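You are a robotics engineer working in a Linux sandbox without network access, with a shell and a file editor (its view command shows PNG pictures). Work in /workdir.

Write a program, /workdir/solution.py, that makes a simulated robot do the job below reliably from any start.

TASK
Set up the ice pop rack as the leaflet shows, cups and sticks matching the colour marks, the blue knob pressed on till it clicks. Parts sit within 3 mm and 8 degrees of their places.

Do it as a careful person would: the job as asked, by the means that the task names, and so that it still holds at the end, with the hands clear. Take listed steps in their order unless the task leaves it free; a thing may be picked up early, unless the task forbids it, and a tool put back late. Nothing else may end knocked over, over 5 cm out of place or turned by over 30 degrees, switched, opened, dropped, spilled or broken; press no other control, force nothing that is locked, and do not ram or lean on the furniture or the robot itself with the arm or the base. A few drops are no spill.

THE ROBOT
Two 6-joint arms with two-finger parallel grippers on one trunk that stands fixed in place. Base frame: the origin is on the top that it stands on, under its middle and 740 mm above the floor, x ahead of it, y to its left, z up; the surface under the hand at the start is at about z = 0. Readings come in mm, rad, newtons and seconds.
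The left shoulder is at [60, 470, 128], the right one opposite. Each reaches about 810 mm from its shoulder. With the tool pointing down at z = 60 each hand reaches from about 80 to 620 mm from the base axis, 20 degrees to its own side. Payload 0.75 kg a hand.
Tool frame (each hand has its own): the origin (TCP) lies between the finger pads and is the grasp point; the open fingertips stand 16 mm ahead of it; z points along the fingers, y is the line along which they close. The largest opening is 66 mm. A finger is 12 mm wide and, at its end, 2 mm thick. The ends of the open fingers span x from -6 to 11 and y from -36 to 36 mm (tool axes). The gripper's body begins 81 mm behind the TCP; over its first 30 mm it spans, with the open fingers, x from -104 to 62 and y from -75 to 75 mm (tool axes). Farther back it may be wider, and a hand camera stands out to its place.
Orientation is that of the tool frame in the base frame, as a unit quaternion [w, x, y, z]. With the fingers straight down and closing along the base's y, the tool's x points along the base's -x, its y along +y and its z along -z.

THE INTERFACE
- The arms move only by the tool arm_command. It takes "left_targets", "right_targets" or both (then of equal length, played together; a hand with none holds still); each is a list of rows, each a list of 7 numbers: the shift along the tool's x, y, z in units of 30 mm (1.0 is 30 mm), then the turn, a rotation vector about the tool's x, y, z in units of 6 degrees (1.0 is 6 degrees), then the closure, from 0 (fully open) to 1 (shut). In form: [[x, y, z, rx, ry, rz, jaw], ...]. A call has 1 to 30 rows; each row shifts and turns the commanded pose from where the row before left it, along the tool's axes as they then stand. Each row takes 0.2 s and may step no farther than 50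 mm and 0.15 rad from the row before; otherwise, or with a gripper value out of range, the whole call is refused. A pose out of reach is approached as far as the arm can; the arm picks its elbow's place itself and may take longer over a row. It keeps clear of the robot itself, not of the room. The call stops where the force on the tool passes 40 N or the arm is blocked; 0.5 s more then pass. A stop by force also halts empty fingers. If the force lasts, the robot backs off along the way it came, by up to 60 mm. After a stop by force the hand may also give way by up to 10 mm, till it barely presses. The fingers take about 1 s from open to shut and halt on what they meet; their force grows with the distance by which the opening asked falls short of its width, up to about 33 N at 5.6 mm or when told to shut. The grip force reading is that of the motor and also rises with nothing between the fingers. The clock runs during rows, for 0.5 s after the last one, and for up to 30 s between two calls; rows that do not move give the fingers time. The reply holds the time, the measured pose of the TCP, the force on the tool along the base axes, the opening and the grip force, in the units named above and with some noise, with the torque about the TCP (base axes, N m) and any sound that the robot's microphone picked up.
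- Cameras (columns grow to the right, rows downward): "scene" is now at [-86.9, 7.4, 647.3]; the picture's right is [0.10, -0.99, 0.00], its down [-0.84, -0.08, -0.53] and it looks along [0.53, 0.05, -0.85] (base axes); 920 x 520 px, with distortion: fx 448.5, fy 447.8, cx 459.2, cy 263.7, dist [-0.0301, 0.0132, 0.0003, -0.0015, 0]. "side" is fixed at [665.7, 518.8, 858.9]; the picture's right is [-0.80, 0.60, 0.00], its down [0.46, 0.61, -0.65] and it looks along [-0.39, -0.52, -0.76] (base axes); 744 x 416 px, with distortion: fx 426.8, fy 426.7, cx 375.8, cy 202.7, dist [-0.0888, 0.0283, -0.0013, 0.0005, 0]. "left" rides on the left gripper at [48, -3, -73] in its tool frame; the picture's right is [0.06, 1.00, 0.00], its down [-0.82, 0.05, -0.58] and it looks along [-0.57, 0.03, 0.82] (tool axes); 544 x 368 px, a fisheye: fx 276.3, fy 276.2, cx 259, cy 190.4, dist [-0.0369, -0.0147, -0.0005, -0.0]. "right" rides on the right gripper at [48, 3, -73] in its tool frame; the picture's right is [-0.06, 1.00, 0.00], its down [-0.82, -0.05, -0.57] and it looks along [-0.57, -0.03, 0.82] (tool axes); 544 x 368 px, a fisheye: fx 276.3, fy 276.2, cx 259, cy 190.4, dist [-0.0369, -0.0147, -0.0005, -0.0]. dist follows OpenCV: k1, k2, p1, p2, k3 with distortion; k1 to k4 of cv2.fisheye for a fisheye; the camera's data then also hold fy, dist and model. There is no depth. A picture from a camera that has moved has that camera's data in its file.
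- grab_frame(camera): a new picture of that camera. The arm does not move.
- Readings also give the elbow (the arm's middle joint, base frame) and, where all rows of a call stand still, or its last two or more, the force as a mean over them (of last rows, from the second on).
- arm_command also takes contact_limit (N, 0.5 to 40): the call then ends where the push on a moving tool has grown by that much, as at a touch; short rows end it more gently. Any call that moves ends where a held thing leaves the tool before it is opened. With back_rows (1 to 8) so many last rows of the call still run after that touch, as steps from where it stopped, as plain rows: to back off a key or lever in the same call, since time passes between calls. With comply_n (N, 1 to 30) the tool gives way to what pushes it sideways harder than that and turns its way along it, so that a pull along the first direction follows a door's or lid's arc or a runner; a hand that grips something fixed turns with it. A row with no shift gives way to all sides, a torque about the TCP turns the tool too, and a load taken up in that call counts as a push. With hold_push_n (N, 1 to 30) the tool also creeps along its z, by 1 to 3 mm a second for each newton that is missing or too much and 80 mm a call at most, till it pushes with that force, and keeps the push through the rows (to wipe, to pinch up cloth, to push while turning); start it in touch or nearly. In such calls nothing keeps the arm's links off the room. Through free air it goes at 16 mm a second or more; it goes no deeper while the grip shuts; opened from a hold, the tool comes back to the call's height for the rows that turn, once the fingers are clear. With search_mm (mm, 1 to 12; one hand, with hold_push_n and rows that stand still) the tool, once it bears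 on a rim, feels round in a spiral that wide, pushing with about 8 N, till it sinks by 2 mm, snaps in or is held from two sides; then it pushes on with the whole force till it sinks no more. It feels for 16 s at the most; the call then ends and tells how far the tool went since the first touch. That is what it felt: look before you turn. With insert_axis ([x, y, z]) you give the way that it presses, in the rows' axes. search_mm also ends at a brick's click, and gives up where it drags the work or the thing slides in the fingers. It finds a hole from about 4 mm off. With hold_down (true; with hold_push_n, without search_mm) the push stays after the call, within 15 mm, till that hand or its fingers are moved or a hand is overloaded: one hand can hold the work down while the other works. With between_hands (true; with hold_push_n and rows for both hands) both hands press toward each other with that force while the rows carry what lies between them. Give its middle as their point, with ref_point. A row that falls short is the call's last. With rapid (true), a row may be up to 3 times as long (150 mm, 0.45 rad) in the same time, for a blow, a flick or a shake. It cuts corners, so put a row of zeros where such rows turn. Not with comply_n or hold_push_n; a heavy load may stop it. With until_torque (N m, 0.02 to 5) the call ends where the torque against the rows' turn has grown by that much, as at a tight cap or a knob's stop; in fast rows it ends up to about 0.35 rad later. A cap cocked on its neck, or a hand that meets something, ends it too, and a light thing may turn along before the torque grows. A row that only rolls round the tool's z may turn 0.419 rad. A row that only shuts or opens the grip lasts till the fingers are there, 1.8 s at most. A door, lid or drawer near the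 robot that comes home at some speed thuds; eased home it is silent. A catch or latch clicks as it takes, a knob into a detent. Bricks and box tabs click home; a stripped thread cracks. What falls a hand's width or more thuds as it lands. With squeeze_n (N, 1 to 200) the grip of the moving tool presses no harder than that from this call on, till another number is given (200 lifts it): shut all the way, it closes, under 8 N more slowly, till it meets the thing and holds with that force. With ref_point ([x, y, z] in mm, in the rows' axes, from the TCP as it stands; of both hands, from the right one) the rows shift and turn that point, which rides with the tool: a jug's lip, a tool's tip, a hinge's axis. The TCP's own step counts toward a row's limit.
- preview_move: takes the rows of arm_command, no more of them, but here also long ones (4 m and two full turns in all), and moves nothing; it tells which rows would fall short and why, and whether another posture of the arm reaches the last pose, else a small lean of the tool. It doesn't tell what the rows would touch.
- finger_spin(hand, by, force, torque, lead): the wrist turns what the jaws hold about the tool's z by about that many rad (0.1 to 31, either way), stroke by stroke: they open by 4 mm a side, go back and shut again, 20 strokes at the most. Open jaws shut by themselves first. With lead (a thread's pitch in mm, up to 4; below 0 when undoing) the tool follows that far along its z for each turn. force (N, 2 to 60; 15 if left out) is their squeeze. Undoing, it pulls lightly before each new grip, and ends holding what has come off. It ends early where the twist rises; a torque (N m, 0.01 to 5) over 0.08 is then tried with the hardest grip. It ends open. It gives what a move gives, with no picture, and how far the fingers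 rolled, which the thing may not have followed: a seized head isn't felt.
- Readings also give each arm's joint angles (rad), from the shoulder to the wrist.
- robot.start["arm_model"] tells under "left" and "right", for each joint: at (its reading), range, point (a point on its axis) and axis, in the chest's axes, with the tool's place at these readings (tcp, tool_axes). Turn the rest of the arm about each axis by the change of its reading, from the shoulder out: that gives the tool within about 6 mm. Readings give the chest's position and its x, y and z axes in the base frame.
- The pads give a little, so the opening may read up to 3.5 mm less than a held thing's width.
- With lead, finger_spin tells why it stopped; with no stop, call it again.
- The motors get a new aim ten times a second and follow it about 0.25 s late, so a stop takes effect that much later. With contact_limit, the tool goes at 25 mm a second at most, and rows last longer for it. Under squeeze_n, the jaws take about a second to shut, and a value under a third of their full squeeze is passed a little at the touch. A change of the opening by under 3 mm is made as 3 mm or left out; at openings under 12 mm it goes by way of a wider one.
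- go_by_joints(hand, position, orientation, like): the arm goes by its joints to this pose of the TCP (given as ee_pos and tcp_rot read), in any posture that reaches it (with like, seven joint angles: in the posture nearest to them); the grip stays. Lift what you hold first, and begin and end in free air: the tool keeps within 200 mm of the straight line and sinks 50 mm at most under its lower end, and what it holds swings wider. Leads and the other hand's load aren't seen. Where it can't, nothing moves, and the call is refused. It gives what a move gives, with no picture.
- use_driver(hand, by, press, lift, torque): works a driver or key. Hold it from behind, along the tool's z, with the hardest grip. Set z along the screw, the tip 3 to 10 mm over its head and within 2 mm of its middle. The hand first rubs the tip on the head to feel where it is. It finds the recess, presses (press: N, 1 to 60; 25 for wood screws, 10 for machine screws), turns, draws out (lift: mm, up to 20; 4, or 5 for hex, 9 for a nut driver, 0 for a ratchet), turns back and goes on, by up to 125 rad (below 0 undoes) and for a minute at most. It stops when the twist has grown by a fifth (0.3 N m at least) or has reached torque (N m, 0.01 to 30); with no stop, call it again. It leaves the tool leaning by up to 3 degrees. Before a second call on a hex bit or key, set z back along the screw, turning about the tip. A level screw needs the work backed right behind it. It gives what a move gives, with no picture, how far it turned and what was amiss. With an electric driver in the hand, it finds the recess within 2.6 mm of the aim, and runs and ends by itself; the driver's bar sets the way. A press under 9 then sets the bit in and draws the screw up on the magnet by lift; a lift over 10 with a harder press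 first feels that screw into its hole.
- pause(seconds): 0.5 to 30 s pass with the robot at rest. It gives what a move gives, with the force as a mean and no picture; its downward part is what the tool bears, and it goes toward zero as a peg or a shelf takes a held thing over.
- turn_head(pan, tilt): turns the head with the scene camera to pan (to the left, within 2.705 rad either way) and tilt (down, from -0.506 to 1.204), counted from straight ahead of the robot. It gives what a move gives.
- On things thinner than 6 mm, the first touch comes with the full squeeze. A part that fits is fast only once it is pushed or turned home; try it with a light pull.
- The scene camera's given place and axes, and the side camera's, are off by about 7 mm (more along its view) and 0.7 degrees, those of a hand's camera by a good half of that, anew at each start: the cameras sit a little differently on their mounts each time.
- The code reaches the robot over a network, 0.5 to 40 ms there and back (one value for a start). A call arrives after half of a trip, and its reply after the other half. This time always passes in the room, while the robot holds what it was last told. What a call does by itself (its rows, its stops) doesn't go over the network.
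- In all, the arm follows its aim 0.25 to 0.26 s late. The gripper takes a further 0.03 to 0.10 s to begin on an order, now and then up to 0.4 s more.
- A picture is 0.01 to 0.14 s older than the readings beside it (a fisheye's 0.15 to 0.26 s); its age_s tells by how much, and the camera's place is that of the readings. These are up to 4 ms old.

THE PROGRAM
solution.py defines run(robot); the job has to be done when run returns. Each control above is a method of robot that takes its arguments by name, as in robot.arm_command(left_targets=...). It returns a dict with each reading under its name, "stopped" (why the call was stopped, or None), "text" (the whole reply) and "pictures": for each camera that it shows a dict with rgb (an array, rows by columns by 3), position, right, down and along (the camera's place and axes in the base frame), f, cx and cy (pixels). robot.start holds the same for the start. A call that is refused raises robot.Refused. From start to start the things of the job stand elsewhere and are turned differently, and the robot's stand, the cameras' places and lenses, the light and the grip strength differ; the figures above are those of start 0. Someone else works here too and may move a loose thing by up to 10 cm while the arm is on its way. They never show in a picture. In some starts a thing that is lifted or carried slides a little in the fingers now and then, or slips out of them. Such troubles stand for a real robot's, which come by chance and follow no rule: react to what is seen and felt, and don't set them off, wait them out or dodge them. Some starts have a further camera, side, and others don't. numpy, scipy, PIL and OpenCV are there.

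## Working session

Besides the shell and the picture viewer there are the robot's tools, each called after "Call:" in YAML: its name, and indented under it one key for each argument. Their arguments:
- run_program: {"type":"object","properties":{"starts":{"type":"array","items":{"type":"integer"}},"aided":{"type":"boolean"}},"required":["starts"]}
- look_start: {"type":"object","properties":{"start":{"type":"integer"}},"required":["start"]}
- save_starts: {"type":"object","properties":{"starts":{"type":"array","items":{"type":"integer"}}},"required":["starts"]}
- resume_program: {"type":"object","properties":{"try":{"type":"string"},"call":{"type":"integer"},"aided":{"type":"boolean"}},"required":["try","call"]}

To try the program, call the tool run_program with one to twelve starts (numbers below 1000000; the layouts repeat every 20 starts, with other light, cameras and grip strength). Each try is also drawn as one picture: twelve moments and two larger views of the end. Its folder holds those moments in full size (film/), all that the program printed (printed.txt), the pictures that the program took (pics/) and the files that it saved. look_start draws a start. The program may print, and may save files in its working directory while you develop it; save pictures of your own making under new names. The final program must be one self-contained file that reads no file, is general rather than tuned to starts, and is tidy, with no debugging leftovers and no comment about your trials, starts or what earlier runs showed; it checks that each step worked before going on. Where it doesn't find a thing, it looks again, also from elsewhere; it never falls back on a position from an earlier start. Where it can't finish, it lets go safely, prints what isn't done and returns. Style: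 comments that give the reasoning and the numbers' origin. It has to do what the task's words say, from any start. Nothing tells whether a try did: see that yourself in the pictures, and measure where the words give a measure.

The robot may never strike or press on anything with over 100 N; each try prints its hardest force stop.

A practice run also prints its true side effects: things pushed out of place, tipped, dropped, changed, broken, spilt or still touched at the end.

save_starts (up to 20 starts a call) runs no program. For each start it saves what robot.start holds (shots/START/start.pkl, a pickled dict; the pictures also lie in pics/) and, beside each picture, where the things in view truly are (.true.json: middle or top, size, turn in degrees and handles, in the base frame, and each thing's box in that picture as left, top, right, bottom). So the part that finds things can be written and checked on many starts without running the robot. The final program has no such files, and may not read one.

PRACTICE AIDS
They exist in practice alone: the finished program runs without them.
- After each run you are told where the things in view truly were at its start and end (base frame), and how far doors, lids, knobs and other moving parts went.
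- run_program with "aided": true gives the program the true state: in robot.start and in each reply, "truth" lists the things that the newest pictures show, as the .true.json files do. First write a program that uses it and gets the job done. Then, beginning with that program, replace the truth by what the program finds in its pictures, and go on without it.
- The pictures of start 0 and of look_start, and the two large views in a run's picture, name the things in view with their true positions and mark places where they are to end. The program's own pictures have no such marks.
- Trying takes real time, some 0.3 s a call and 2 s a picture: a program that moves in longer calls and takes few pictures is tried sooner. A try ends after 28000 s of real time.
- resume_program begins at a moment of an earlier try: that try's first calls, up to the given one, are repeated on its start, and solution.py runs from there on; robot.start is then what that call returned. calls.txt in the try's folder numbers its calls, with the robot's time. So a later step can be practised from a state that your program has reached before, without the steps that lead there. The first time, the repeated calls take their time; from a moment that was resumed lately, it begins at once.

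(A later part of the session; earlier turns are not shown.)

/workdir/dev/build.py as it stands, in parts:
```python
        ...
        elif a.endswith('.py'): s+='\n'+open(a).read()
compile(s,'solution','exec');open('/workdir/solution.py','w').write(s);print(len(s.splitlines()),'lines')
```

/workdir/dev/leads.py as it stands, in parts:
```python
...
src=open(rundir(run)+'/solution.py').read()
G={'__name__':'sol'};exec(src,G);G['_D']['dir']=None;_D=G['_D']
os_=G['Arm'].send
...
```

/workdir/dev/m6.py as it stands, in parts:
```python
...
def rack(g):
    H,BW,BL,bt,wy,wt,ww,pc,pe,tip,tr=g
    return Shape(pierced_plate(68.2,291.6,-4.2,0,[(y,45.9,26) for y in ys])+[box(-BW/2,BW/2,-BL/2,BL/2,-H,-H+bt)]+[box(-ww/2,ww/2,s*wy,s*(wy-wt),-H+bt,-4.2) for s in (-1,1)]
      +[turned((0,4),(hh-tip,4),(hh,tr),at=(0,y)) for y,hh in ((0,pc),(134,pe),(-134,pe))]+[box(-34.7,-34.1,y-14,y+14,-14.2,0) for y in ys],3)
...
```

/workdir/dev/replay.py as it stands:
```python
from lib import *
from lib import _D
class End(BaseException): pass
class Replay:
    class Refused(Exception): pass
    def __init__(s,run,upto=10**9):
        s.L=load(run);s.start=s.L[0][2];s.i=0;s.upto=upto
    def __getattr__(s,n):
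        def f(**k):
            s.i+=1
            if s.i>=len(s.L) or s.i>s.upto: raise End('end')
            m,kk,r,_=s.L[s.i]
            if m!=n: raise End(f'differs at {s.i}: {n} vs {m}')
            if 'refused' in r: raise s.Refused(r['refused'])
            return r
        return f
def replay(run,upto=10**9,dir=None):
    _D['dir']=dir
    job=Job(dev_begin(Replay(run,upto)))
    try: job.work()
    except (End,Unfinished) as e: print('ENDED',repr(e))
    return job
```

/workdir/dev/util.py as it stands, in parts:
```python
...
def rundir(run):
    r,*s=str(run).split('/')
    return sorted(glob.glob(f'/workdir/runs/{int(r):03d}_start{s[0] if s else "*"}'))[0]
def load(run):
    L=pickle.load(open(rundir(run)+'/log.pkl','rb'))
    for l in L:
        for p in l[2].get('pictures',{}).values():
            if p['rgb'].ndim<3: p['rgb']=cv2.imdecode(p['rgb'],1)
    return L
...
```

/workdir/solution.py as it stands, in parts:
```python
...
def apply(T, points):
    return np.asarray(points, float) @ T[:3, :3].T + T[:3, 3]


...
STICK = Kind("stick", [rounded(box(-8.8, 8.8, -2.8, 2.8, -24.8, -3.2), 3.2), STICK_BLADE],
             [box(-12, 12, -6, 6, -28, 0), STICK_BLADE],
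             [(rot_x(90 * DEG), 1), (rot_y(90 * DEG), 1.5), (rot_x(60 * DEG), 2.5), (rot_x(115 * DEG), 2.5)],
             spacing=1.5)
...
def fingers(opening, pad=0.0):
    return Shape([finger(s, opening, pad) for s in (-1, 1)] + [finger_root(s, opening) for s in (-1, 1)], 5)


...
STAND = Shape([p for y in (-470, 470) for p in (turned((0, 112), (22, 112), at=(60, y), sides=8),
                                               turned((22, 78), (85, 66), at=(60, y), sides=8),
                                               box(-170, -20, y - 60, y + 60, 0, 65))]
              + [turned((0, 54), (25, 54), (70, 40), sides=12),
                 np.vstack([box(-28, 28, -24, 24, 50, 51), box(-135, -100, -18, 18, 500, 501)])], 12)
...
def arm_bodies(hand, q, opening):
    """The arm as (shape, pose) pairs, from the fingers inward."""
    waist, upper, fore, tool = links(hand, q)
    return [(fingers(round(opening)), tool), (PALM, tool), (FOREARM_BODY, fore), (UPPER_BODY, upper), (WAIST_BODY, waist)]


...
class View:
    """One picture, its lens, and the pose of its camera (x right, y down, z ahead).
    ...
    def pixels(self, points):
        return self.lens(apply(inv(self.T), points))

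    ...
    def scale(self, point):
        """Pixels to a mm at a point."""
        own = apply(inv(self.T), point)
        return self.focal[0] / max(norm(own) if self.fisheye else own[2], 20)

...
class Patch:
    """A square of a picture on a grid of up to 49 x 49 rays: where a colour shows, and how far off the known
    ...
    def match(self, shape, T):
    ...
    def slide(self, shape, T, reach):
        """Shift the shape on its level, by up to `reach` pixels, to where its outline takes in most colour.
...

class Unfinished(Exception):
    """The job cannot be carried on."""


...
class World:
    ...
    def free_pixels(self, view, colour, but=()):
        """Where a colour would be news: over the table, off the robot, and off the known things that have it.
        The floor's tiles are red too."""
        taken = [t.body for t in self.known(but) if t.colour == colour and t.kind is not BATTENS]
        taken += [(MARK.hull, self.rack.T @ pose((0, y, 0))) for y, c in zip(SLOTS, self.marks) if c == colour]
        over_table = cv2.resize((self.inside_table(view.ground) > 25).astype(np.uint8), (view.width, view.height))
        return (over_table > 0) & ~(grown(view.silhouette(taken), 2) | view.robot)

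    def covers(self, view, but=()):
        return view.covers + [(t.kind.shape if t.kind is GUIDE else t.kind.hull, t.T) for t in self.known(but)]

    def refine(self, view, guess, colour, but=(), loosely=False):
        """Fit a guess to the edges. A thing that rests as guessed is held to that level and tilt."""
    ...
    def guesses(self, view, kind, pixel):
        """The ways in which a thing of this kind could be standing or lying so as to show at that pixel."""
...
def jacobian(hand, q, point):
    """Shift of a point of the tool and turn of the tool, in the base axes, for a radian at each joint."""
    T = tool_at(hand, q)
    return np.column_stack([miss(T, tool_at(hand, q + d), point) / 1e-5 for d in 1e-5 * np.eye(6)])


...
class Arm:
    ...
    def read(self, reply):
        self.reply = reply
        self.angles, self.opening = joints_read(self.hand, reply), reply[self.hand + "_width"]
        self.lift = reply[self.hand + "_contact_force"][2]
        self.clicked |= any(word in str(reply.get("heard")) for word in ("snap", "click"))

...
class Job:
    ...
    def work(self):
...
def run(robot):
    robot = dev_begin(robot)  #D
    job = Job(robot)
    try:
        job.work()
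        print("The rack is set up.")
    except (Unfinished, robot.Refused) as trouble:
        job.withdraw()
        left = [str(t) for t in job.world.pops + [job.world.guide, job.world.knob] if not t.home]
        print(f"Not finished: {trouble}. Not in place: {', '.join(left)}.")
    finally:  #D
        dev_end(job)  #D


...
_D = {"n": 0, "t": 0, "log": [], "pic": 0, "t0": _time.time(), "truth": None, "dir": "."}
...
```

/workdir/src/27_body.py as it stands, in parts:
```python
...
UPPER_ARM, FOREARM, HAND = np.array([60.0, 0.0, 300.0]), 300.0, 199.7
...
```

View /tmp/b.png

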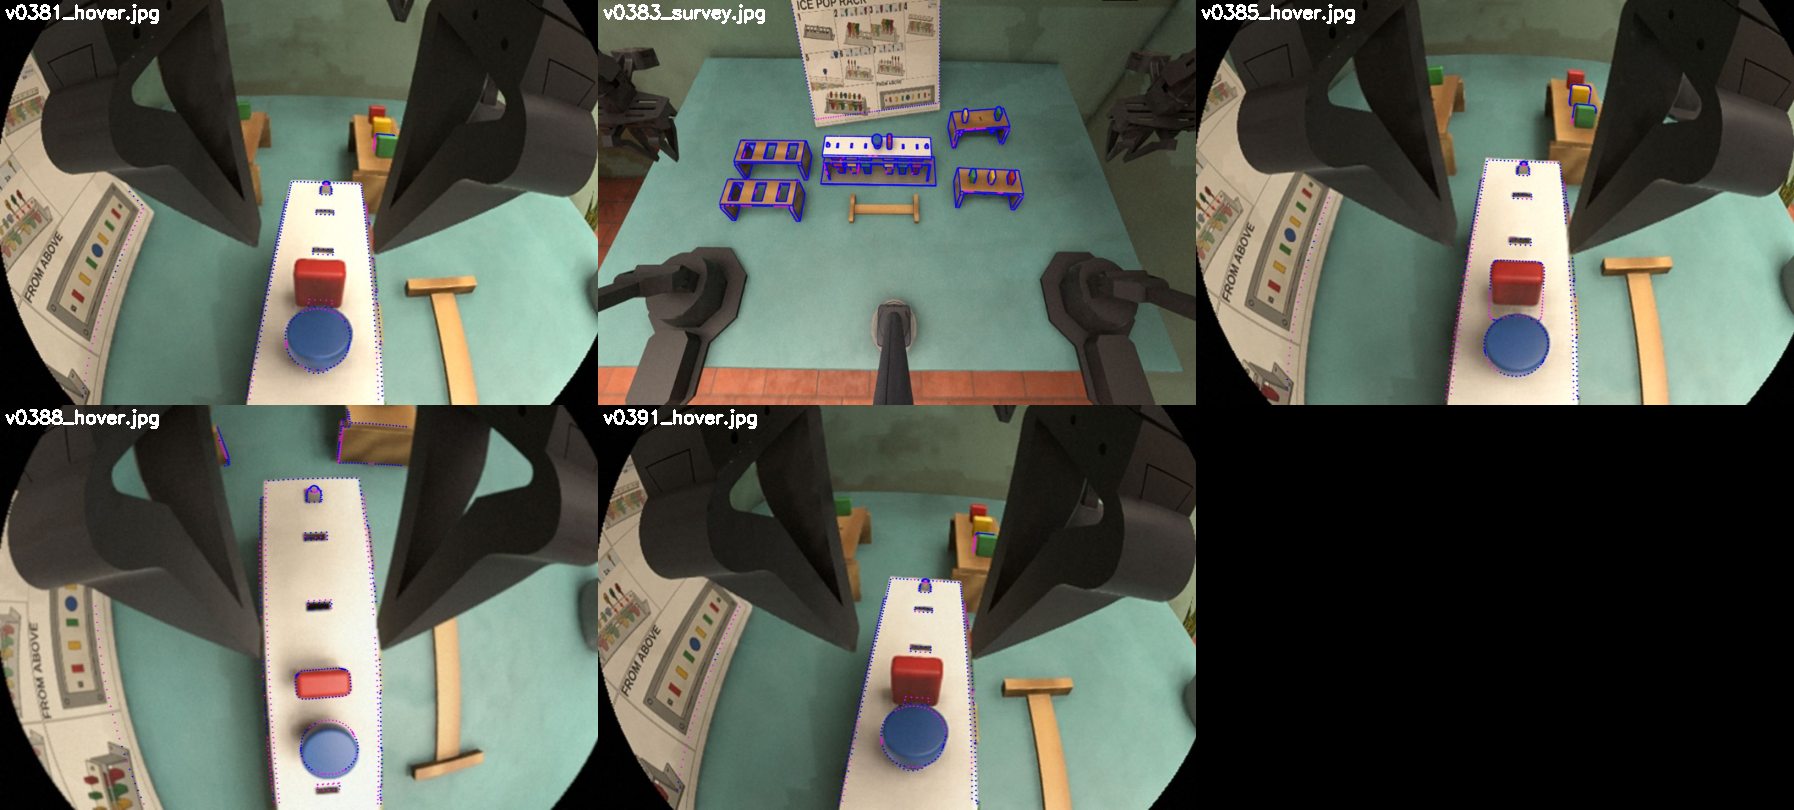

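View /tmp/a.png

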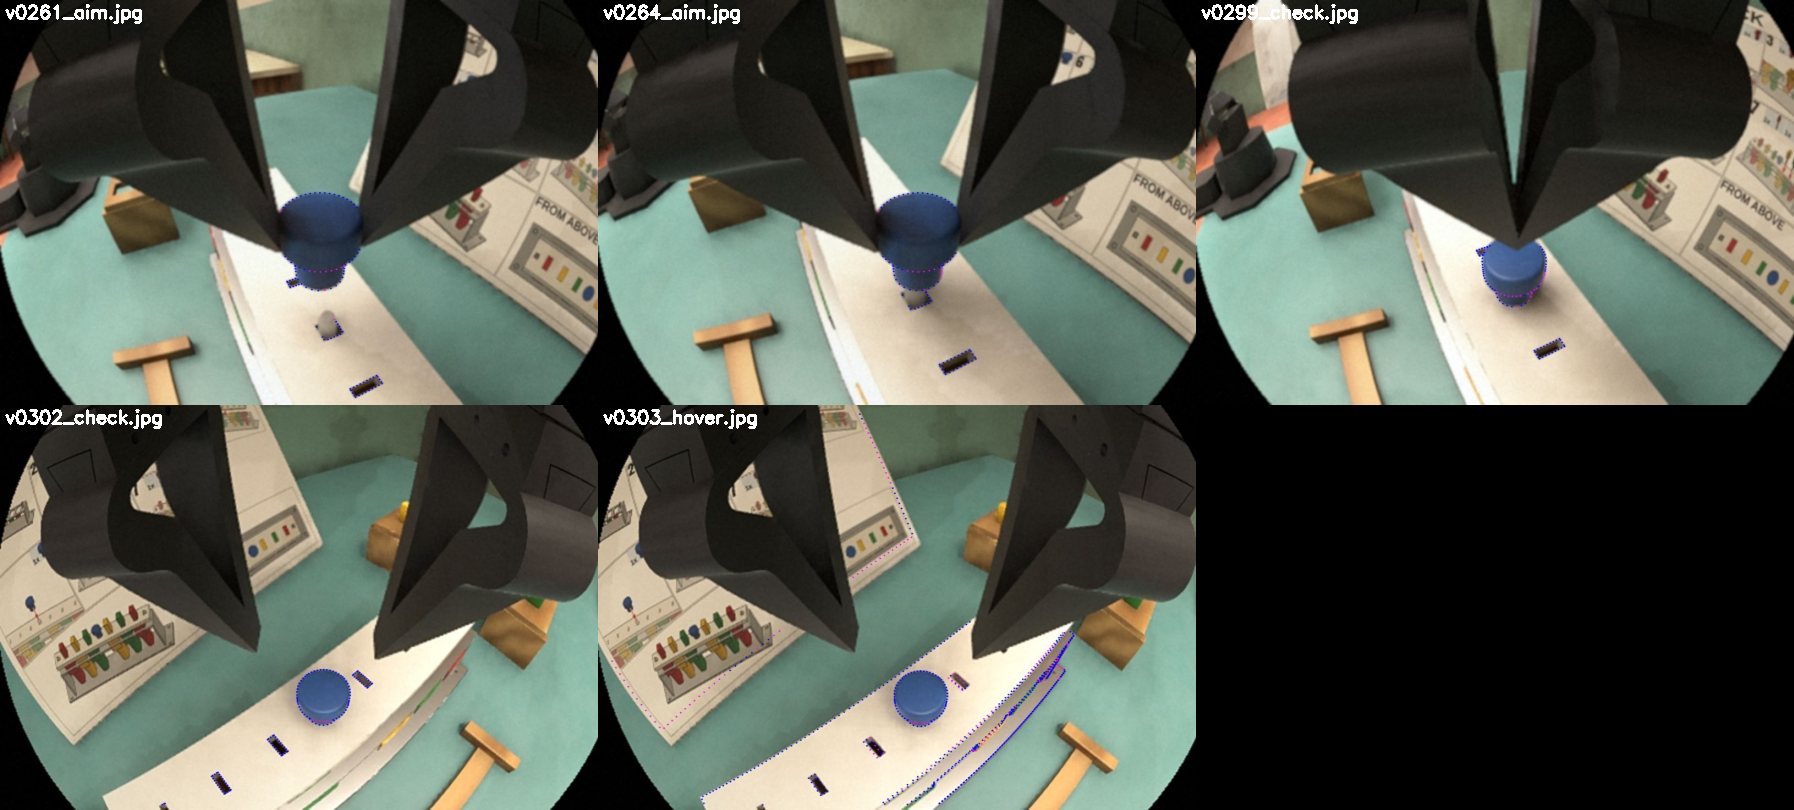

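```bash
cd /workdir/dev; cat > m13.py <<'EOF'
import sys;from replay import *
run=sys.argv[1]
src=open(rundir(run)+'/solution.py').read()
G={'__name__':'sol'};exec(src,G);G['_D']['dir']=None;_D=G['_D'];G['note']=lambda *a:None
os_=G['Arm'].send;R=[]
def send(s,aims,**o):
    r=os_(s,aims,**o)
    if r: R.append((_D['n'],s.hand,s.angles,s.aim-s.angles,np.r_[s.reply[s.hand+'_contact_force'],np.array(s.reply[s.hand+'_torque'])*1000],sys._getframe(1).f_code.co_name))
    return r
G['Arm'].send=send
job=G['Job'](G['dev_begin'](Replay(run,int(sys.argv[2]))))
try: job.work()
except (End,G['Unfinished']): pass
pickle.dump(R,open('/tmp/R'+run.replace('/','_')+'.pkl','wb'))
for i,r in enumerate(R):
    if r[5]=='press' or (i+1<len(R) and R[i+1][5]=='press'): print(r[0],'q',r[2]*1000,'lead',(r[3]*1000).round(1),'tau',-jacobian(r[1],r[2],(0,0,0)).T@r[4]/1000)
EOF
python m13.py 11/15 330
```

```text
267 q [1004.72  730.68  799.03   68.48 1264.11 -143.87] lead [  2.9 -16.9   7.6  -0.4 -11.6   0.2] tau [ 0.78 -0.42 -1.74  0.18 -1.61 -0.02]
268 q [1005.05  726.16  814.9    68.79 1248.36 -144.52] lead [  2.6 -13.7  14.2  -0.2 -16.9  -0.7] tau [ 0.55  9.53  8.74 -0.14  3.93  0.01]
269 q [1005.61  715.99  835.55   67.28 1229.38 -144.12] lead [  2.   -4.2  14.6   1.8 -18.4  -2.6] tau [ 0.73 11.28  9.47 -0.08  3.72 -0.03]
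270 q [1006.28  706.43  855.02   65.43 1211.23 -142.37] lead [  1.3   5.4  15.1   4.2 -20.2  -5.8] tau [ 0.37 12.75  9.28 -0.09  2.68 -0.03]
271 q [1006.61  696.68  875.44   66.21 1191.51 -144.29] lead [  1.   15.8  13.5   4.  -19.9  -5.3] tau [ 0.32 13.84  9.45 -0.1   2.25  0.01]
272 q [1006.31  688.62  891.71   67.49 1176.09 -143.93] lead [  1.3  25.1  15.    3.3 -23.5  -7.2] tau [ 0.54 15.66 10.18 -0.09  2.04 -0.  ]
273 q [1006.24  683.21  906.12   67.58 1156.28 -146.1 ] lead [  1.4  32.3  17.5   3.8 -22.2  -6.4] tau [ 0.98 17.25 11.54 -0.    2.63  0.02]
274 q [1005.84  675.95  921.35   69.57 1141.1  -148.85] lead [  1.8  41.8  18.2   2.4 -25.2  -5.1] tau [ 0.17 20.01 12.35 -0.24  2.04  0.03]
275 q [1006.31  669.71  934.19   68.88 1127.74 -148.3 ] lead [  1.3  50.8  20.5   3.7 -29.7  -7.1] tau [ 0.39 23.11 14.03 -0.22  2.17  0.01]
276 q [1006.06  725.34  814.27   66.08 1244.11 -144.3 ] lead [  1.5 -11.5  -7.7   2.    8.4   0.6] tau [ 0.13 -3.9  -6.2   0.1  -4.17  0.01]
286 q [1004.02  717.42  796.81   72.18 1266.88 -146.61] lead [ -1.2 -47.9  23.3  -4.1 -17.   -3.2] tau [ 0.12  5.05  7.96 -0.17  5.57 -0.02]
287 q [1003.96  707.86  816.51   72.81 1247.99 -147.82] lead [ -1.1 -40.7  27.8  -4.2 -19.9  -3.6] tau [-0.27  6.38  8.43 -0.29  5.29 -0.04]
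288 q [1004.33  696.71  839.24   72.48 1225.31 -148.06] lead [ -1.5 -31.1  27.8  -3.4 -18.4  -4.9] tau [-0.2   7.36  8.62 -0.24  4.88 -0.  ]
289 q [1004.71  684.79  863.3    72.48 1202.34 -150.07] lead [ -1.8 -20.   25.3  -2.8 -16.1  -4.4] tau [-0.53  8.72  9.36 -0.39  4.86 -0.01]
290 q [1004.17  672.4   888.46   74.86 1178.01 -153.54] lead [ -1.3  -7.8  20.6  -4.6 -11.9  -2.5] tau [-0.08 10.21  9.98 -0.23  4.67  0.04]
291 q [1004.89  664.87  904.02   73.28 1161.43 -152.82] lead [ -2.    0.1  24.3  -2.4 -15.   -4.7] tau [-0.24 11.33  9.96 -0.28  4.06  0.01]
292 q [1005.01  656.12  922.04   73.94 1142.84 -153.26] lead [ -2.1   9.7  24.7  -2.4 -15.6  -5.8] tau [-0.97 12.69 10.36 -0.5   3.72  0.02]
293 q [1005.05  647.91  939.83   74.15 1122.45 -155.5 ] lead [ -2.2  19.4  24.3  -2.  -14.1  -5.1] tau [ 0.25 14.18 11.06 -0.18  3.68 -0.  ]
294 q [1004.76  646.09  947.79   76.07 1104.44 -156.57] lead [ -1.9  23.2  32.9  -3.2 -14.5  -5.5] tau [-0.34 16.32 12.72 -0.36  4.26  0.03]
295 q [1004.99  642.65  954.88   76.69 1096.1  -158.07] lead [ -2.1  29.1  41.6  -3.1 -24.3  -5.5] tau [ 0.15 18.88 13.77 -0.26  4.02  0.05]
296 q [1005.15  633.65  973.84   76.98 1075.34 -160.3 ] lead [ -2.3  40.9  37.6  -2.7 -21.4  -4.8] tau [-0.44 21.67 15.26 -0.48  4.06  0.02]
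297 q [1002.24  682.05  832.3    73.7  1251.9  -154.78] lead [  0.6 -12.5 -12.2  -5.6  -2.    4.9] tau [-0.5  -3.41 -7.01 -0.01 -5.36  0.01]
320 q [-948.56  574.69 1070.56   83.23 1399.05 -145.33] lead [-2.4 -6.7 -5.7  2.2  1.1 -6.9] tau [-0.48  3.37  3.02 -0.36  0.88 -0.01]
321 q [-948.57  573.32 1078.09   84.38 1391.21 -146.07] lead [-2.3 -3.5  3.7  1.3 -9.8 -7.8] tau [ 0.2   9.53  7.87 -0.18  1.93 -0.02]
322 q [-948.25  566.76 1090.14   84.31 1378.57 -148.34] lead [ -2.7   5.4   7.9   1.7 -15.6  -7.1] tau [-0.52 11.23  8.39 -0.49  1.54 -0.04]
323 q [-948.17  559.08 1106.6    83.69 1359.91 -151.16] lead [ -2.7  15.7   6.9   2.7 -15.   -5.9] tau [ 0.34 11.72  7.85 -0.19  0.77 -0.06]
324 q [-948.37  550.97 1121.5    84.72 1344.14 -151.68] lead [ -2.5  27.    6.8   2.  -17.1  -7. ] tau [-0.41 14.69  9.31 -0.44  0.53 -0.  ]
325 q [-948.37  544.16 1135.66   86.39 1330.69 -152.84] lead [ -2.5  37.3   6.9   0.7 -21.3  -7.4] tau [-0.61 17.62 10.97 -0.65  0.51 -0.06]
326 q [-948.14  570.17 1088.66   84.14 1381.28 -152.65] lead [ -2.8  -2.1 -23.8   1.3  18.8   0.4] tau [-0.49 -1.7  -5.28  0.03 -3.56 -0.02]
```

```bash
cd /workdir/dev; cat > m15.py <<'EOF'
from lib import *
R=pickle.load(open('/tmp/R11_15.pkl','rb'))
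prev={}
for r in R:
    n,h,q,lead,W,f=r
    if h in prev and (255<=n<=290 or 195<n<215):
        J=jacobian(h,q,(0,0,0));Jw=jacobian(h,q,(0,0,-HAND))
        dq=(q-prev[h][2])*1000;da=dq+(lead-prev[h][3])*1000
        print(n,h[0],f[:6].ljust(6),'dq',dq[[0,1,2,4]].round(1),'daim',da[[1,2,4]].round(0),'lead',(lead[[1,2,4]]*1000).round(0),'tau3',(-J[:3,:3].T@W[:3]/1000).round(1),'tauW',(-Jw[:3,:3].T@W[:3]/1000).round(1),'M4',(-J[3:,4]@W[3:]/1000).round(2),W[:3])
    prev[h]=r
EOF
python m15.py
```

```text
197 l follow dq [  427.7   639.5 -1315.3  -257.2] daim [  662. -1313.  -266.] lead [ -9. -15.  -1.] tau3 [ 1.3 -3.1 -5.8] tauW [ 0.2  1.6 -1.1] M4 0.0 [-13.8  18.4  -7.4]
199 l follow dq [  -3.6  -19.9  184.1 -153.1] daim [ -10.  179. -144.] lead [  1. -20.   8.] tau3 [-0.6  4.2  4.3] tauW [-0.2  2.1  2.2] M4 -0.38 [ 5.4 -6.9  7.2]
200 l follow dq [  3.   10.5 -11.6   7.7] daim [ 1. -5.  0.] lead [ -9. -14.   1.] tau3 [ 2.  -3.6 -7.4] tauW [ 0.6  1.8 -2. ] M4 0.33 [-16.9  21.5  -6.6]
202 l feel   dq [ 0.8 -0.   7.3 -9.7] daim [ 3. 10. -8.] lead [ -6. -11.   3.] tau3 [-0.8  3.9  4. ] tauW [-0.3  1.9  2. ] M4 -0.35 [ 5.5 -6.6  6.6]
203 l feel   dq [ -1.3   0.2   9.7 -12.1] daim [  1.  11. -12.] lead [ -5. -10.   3.] tau3 [-0.5  3.8  3.7] tauW [-0.1  1.9  1.9] M4 -0.37 [ 4.6 -5.9  6.3]
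204 l feel   dq [  0.2  -0.1  10.  -11.4] daim [  1.  11. -12.] lead [-3. -9.  3.] tau3 [-0.1  3.9  3.5] tauW [0.2 2.3 2. ] M4 -0.39 [ 3.2 -5.   6.4]
205 l feel   dq [ -0.7   0.5  13.5 -13.9] daim [  2.  10. -11.] lead [ -2. -12.   6.] tau3 [-0.5  4.   3.7] tauW [-0.1  2.3  2.1] M4 -0.33 [ 4.1 -5.2  6.6]
206 l feel   dq [ -0.4   2.   29.3 -31.5] daim [ -0.  29. -33.] lead [ -5. -12.   4.] tau3 [-0.8  4.1  4.1] tauW [-0.4  2.1  2.2] M4 -0.32 [ 5.3 -6.2  6.6]
207 l feel   dq [  0.7   0.6  31.9 -35.2] daim [  6.  29. -31.] lead [  1. -15.   9.] tau3 [-0.4  4.5  3.9] tauW [-0.2  2.9  2.3] M4 -0.36 [ 3.6 -4.5  7.2]
208 l feel   dq [ -0.6  11.5  15.7 -22.1] daim [  8.  26. -30.] lead [-3. -5.  1.] tau3 [-0.3  3.2  2.5] tauW [-0.2  2.4  1.7] M4 -0.16 [ 1.8 -1.9  5.2]
209 l feel   dq [  0.7   7.8  24.5 -26.9] daim [  9.  24. -29.] lead [-2. -5. -1.] tau3 [-0.7  4.9  3.6] tauW [-0.5  3.7  2.5] M4 -0.37 [ 2.7 -2.1  7.8]
210 l feel   dq [ -0.4  -0.7  14.2 -15. ] daim [  3.   8. -10.] lead [  1. -12.   4.] tau3 [-0.5  4.5  3.8] tauW [-0.2  3.1  2.4] M4 -0.37 [ 3.3 -3.9  7.1]
211 l feel   dq [-0.5  3.2 -0.7 -0.1] daim [-3.  0. -2.] lead [ -5. -11.   2.] tau3 [-0.1  1.1 -0.7] tauW [-0.4  2.   0.3] M4 -0.19 [-3.2  5.6  2.2]
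212 l feel   dq [-1.3  2.5  1.7 -2.4] daim [ 5.  3. -3.] lead [ -3. -10.   2.] tau3 [-1.   3.9  3.1] tauW [-0.7  2.8  2. ] M4 -0.37 [ 3.2 -2.1  6.2]
213 l feel   dq [ 0.5  0.3  5.6 -5.9] daim [  2.  11. -11.] lead [-1. -5. -4.] tau3 [-1.1  5.8  4.1] tauW [-0.9  4.7  2.9] M4 -0.34 [ 2.8 -1.1  9.4]
214 l feel   dq [ 3.7 -0.5  3.6 -2.7] daim [ 1.  6. -6.] lead [ 0. -2. -7.] tau3 [-0.9  7.7  4.5] tauW [-0.8  6.9  3.7] M4 -0.22 [ 0.9  1.4 12.7]
255 r feel   dq [ 5.  10.3  0.9 -3.9] daim [ 6.  1. -7.] lead [  2.   4. -15.] tau3 [0.3 1.6 1.1] tauW [0.3 1.5 1. ] M4 -0.29 [ 0.2 -2.6  6.9]
256 r follow dq [ -2.5 -11.9   2.3 -11.2] daim [-35.   0.  -4.] lead [-21.   2.  -8.] tau3 [0.6 0.4 3.9] tauW [ 0.  -1.5  2. ] M4 -0.29 [ 6.9  9.5 -2.4]
257 r follow dq [ 2.4  1.6  2.6 -3. ] daim [29.  0.  0.] lead [ 6. -1. -5.] tau3 [0.5 1.1 1. ] tauW [0.4 0.9 0.8] M4 -0.14 [ 1.4 -1.9  4.7]
258 r set_ja dq [-0.4  0.8  0.7 -0.7] daim [0. 0. 0.] lead [ 5. -1. -5.] tau3 [0.2 2.4 2.7] tauW [0.1 1.7 2. ] M4 -0.32 [ 0.6 -0.4  9.4]
259 r follow dq [   1.  -110.6  -63.6  163. ] daim [-138.  -74.  163.] lead [-23. -12.  -4.] tau3 [-0.  -2.7 -3.1] tauW [-0.1 -2.1 -2.5] M4 0.28 [  0.2   0.8 -10.7]
260 r follow dq [   32.6  1092.6 -1824.    680.1] daim [ 1099. -1810.   673.] lead [-16.   2. -12.] tau3 [-0.3 -3.7 -7.2] tauW [ 0.2  2.  -1.4] M4 -0.03 [-14.8 -23.6  -7.9]
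262 r follow dq [ 3.5 18.8 16.9 -4.9] daim [28. 17.  0.] lead [-8.  2. -7.] tau3 [0.9 3.9 3.6] tauW [0.7 2.2 1.8] M4 -0.29 [4.8 5.2 6.7]
263 r follow dq [-2.7  1.9  4.3 -3.4] daim [1. 0. 0.] lead [-8. -2. -3.] tau3 [-0.2  3.7  3.4] tauW [-0.3  2.1  1.8] M4 -0.27 [3.  5.6 6.3]
265 r feel   dq [  1.9   5.6   4.5 -10.3] daim [  2.  14. -16.] lead [-12.   7. -10.] tau3 [1.1 4.2 3.9] tauW [0.9 2.4 2. ] M4 -0.3 [5.3 5.3 7.1]
266 r feel   dq [  2.    1.9   8.3 -12.1] daim [ 3.  7. -7.] lead [-11.   6.  -5.] tau3 [0.6 3.8 2.9] tauW [0.5 2.7 1.8] M4 -0.29 [2.6 2.3 6.2]
267 r feel   dq [0.9 7.1 0.2 4.4] daim [ 1.  2. -2.] lead [-17.   8. -12.] tau3 [ 0.8 -0.4 -1.7] tauW [ 0.8  1.2 -0.1] M4 0.0 [-3.2 -7.8 -0.8]
268 r press  dq [  0.3  -4.5  15.9 -15.8] daim [ -1.  22. -21.] lead [-14.  14. -17.] tau3 [ 0.6 10.1  9.3] tauW [0.3 5.6 4.8] M4 -0.53 [10.  14.6 16.6]
269 r press  dq [  0.6 -10.2  20.6 -19. ] daim [ -1.  21. -20.] lead [ -4.  15. -18.] tau3 [ 0.7 11.8 10. ] tauW [0.5 7.6 5.8] M4 -0.57 [ 9.1 12.7 19.5]
270 r press  dq [  0.7  -9.6  19.5 -18.2] daim [  0.  20. -20.] lead [  5.  15. -20.] tau3 [ 0.3 13.5 10. ] tauW [ 0.2 10.1  6.6] M4 -0.72 [ 5.5  8.  22.1]
271 r press  dq [  0.3  -9.8  20.4 -19.7] daim [  1.  19. -19.] lead [ 16.  14. -20.] tau3 [ 0.3 14.7 10.3] tauW [ 0.2 11.6  7.2] M4 -0.82 [ 4.1  5.7 24. ]
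272 r press  dq [ -0.3  -8.1  16.3 -15.4] daim [  1.  18. -19.] lead [ 25.  15. -23.] tau3 [ 0.6 16.6 11.1] tauW [ 0.4 13.6  8.1] M4 -0.9 [ 3.3  3.7 27.1]
273 r press  dq [ -0.1  -5.4  14.4 -19.8] daim [  2.  17. -19.] lead [ 32.  17. -22.] tau3 [ 1.  18.1 12.4] tauW [ 0.8 14.6  8.9] M4 -0.86 [ 4.8  4.7 29.6]
274 r press  dq [ -0.4  -7.3  15.2 -15.2] daim [  2.  16. -18.] lead [ 42.  18. -25.] tau3 [ 0.2 21.  13.3] tauW [ 0.2 18.  10.3] M4 -1.0 [ 1.3  1.5 34.3]
275 r press  dq [  0.5  -6.2  12.8 -13.4] daim [  3.  15. -18.] lead [ 51.  20. -30.] tau3 [ 0.4 24.2 15.1] tauW [ 0.3 20.9 11.8] M4 -1.08 [ 0.9  0.2 39.5]
276 r press  dq [  -0.2   55.6 -119.9  116.4] daim [  -7. -148.  154.] lead [-12.  -8.   8.] tau3 [ 0.1 -4.4 -6.7] tauW [ 0.4  0.3 -2. ] M4 0.54 [-11.4 -19.3  -7.5]
277 r set_ja dq [-0.4 -1.2  1.9 11.1] daim [0. 0. 0.] lead [-10. -10.  -3.] tau3 [-0.7 -3.9 -7.2] tauW [-0.3  1.6 -1.7] M4 0.23 [-14.8 -22.3  -6.6]
278 r follow dq [ -4.8 -52.6 -31.   87.5] daim [-96. -33.  91.] lead [-53. -12.   1.] tau3 [-0.5 -4.6 -2.5] tauW [-0.5 -4.4 -2.3] M4 0.28 [ 0.1  1.8 -7.6]
279 r set_ja dq [ 0.3 -3.6  1.5 -1.5] daim [0. 0. 0.] lead [-50. -13.   2.] tau3 [-0.6 -4.6 -3.3] tauW [-0.5 -3.6 -2.3] M4 0.28 [-2.2 -1.8 -7.9]
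280 r follow dq [  3.9  76.1 -77.4   6.4] daim [108. -63.  -4.] lead [-18.   2.  -8.] tau3 [-0.  -5.  -8.2] tauW [ 0.4  1.3 -1.8] M4 0.26 [-15.8 -26.1  -9.6]
281 r feel   dq [-0.1 -0.6  4.4 -8.2] daim [-41.  27. -22.] lead [-59.  25. -22.] tau3 [0.7 1.2 4.1] tauW [ 0.4 -2.7  0.2] M4 -0.3 [11.2 16.4  2.8]
282 r feel   dq [  0.8   1.6  19.6 -18.5] daim [ -5.  22. -18.] lead [-65.  27. -21.] tau3 [0.6 3.  7.4] tauW [ 0.1 -3.6  0.9] M4 -0.31 [17.8 27.6  5.9]
283 r feel   dq [ -0.3  -9.8  26.9 -19.1] daim [ -4.  21. -17.] lead [-60.  21. -19.] tau3 [0.4 3.  7.7] tauW [-0.  -3.6  1. ] M4 -0.3 [17.9 28.3  5.9]
284 r feel   dq [ -1.   -5.3  11.3 -11.4] daim [ -2.  14. -12.] lead [-57.  24. -20.] tau3 [0.1 3.6 7.8] tauW [-0.3 -2.9  1.3] M4 -0.32 [16.7 27.3  6.7]
285 r feel   dq [ -0.1  -7.   14.  -12.9] daim [ -2.  13. -11.] lead [-52.  23. -17.] tau3 [0.1 4.9 8.3] tauW [-0.2 -1.2  2.1] M4 -0.33 [15.5 25.2  8.9]
286 r feel   dq [ -0.3  -5.7  11.4 -10.6] daim [ -2.  12. -10.] lead [-48.  23. -17.] tau3 [0.1 5.4 8.3] tauW [-0.2 -0.5  2.4] M4 -0.34 [14.7 23.9  9.6]
287 r press  dq [ -0.1  -9.6  19.7 -18.9] daim [ -2.  24. -22.] lead [-41.  28. -20.] tau3 [-0.3  6.7  8.8] tauW [-0.6  1.1  3.1] M4 -0.34 [12.9 22.3 11.7]
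288 r press  dq [  0.4 -11.1  22.7 -22.7] daim [ -2.  23. -21.] lead [-31.  28. -18.] tau3 [-0.2  7.7  9. ] tauW [-0.5  2.5  3.7] M4 -0.39 [11.7 20.  13.3]
289 r press  dq [  0.4 -11.9  24.1 -23. ] daim [ -1.  22. -21.] lead [-20.  25. -16.] tau3 [-0.5  9.1  9.7] tauW [-0.7  3.9  4.5] M4 -0.39 [10.7 19.4 15.5]
290 r press  dq [ -0.5 -12.4  25.2 -24.3] daim [ -0.  20. -20.] lead [ -8.  21. -12.] tau3 [-0.1 10.6 10.4] tauW [-0.3  5.5  5.3] M4 -0.4 [10.3 17.2 17.9]
```

```bash
cd /workdir/dev; cat > grab.py <<'EOF'
# cached(run) -> {call: dict(picture, T, covers..., world things)} replayed with that run's own solution.py
from replay import *
import lib
def views(run,upto=10**9):
    src=open(rundir(run)+'/solution.py').read()
    G={'__name__':'sol'};exec(src,G);G['_D']['dir']=None;D=G['_D'];G['note']=lambda *a:None
    V={};ol=G['Job'].look
    def look(s,arm=None):
        v=ol(s,arm);w=s.world
        V[D['n']]=dict(picture=v.picture,T=v.T,rack=w.rack.T,hand=arm and arm.hand,tool=arm and arm.tool,opening=arm and arm.opening,grip=arm.grip if arm and arm.load else None,
           load=arm and arm.load and (arm.load.kind.name,arm.load.colour),truth=D['truth'],marks=w.marks,table=w.table,caller=sys._getframe(1).f_code.co_name,
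           arms=[(a.hand,a.q,a.opening) for a in s.arms],handled=None if getattr(s,'handled',None) is None else w.loose.index(s.handled),
           world=[(t.T,t.held,bool(t.home)) for t in [w.rack,w.leaflet,w.battens]+w.loose]);return v
    G['Job'].look=look
    job=G['Job'](G['dev_begin'](Replay(run,upto)))
    try: job.work()
    except (End,G['Unfinished']): pass
    return V
import sys
def cached(run,upto=10**9):
    f='/tmp/views'+str(run).replace('/','_')+'.pkl'
    if not os.path.exists(f): pickle.dump(views(run,upto),open(f,'wb'))
    return pickle.load(open(f,'rb'))
def mk(d):
    c=[(STAND,np.eye(4))]+[b for h,q,o in d['arms'] if h!=d['hand'] for b in arm_bodies(h,q,o)]
    v=View(d['picture'],c+([(fingers(round(d['opening']),1.0),d['tool'])] if d['hand'] else []));v.T=d['T'];return v
def mkworld(d):
    w=World();w.marks,w.table=d['marks'],d['table']
    for t,(T,held,home) in zip([w.rack,w.leaflet,w.battens]+w.loose,d['world']): t.T,t.held,t.home=T,held,home
    return w
EOF
cat > m16.py <<'EOF'
from grab import *
V=cached('11/15');d=V[381];v=mk(d);w=mkworld(d);t=w.loose[d['handled']];T0=t.T;t.T=None
free=w.free_pixels(v,'red');px=v.pixels(apply(T0,(0,0,-14)));print(px,T0[:3,3])
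gs=list(w.guesses(v,STICK,px));print([(g.T[:3,3]) for g in gs if g.socket],len(gs))
radius = max(g.kind.hull.radius * v.scale(g.T[:3, 3]) for g in gs[::7])
patch = Patch(v, 'red', free, px, 1.5 * radius + 4, w.covers(v))
for g in gs:
    if g.socket:
        gain,T=patch.slide(STICK.hull,g.T,8*v.scale(g.T[:3,3]));print(gain,T[:3,3]-g.T[:3,3],patch.match(STICK.hull,g.T),patch.match(STICK.hull,T))
        T,s=w.refine(v,g._replace(T=T),'red');print(T[:3,3],s,patch.match(STICK.hull,T))
EOF
time python m16.py
```

```text
[255.2  108.78] [379.6   11.32 124.14]
[array([378.33,  75.96, 122.  ]), array([377.88,  11.96, 122.  ]), array([377.62, -26.04, 122.  ])] 507
0.05971480695754134 [  5.64 -11.45   0.  ] Match(whole=np.float64(2046.7731545122065), shown=np.float64(744.2811470953478), gain=np.float64(-744.2983597893415), quality=np.float64(-1.6615479064450875e-05)) Match(whole=np.float64(2418.91372805988), shown=np.float64(2232.8434412860433), gain=np.float64(-2232.808660997149), quality=np.float64(9.841301814756458e-06))
[383.79  65.57 121.98] 0.05954523520344324 Match(whole=np.float64(2604.9840148337175), shown=np.float64(2325.878584672962), gain=np.float64(-2325.841674978625), quality=np.float64(1.3251945767059135e-05))
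736.4330015239079 [-0.29  7.06  0.  ] Match(whole=np.float64(2884.0894449944726), shown=np.float64(1023.3865772561032), gain=np.float64(449.42871932461276), quality=np.float64(0.7497933771737735)) Match(whole=np.float64(3070.15973176831), shown=np.float64(1209.45686402994), gain=np.float64(263.3593863469636), quality=np.float64(0.7497890090041726))
[378.67  14.27 115.37] 0.44666183739275844 Match(whole=np.float64(2604.9840148337175), shown=np.float64(1023.3865772561032), gain=np.float64(449.42876368722614), quality=np.float64(0.749793326574712))
327.7367694755069 [-6.85  8.52  0.  ] Match(whole=np.float64(2604.9840148337175), shown=np.float64(0.0), gain=np.float64(0.0), quality=np.float64(0.0)) Match(whole=np.float64(2698.0191582206357), shown=np.float64(0.0), gain=np.float64(0.0), quality=np.float64(0.0))
[366.1  -14.2  121.77] 0.08431288816991203 Match(whole=np.float64(2325.878584672962), shown=np.float64(186.07028677383695), gain=np.float64(-186.07172855877198), quality=np.float64(-3.740268636777598e-06))
real	0m54.189s
user	0m53.128s
sys	0m1.312s
```

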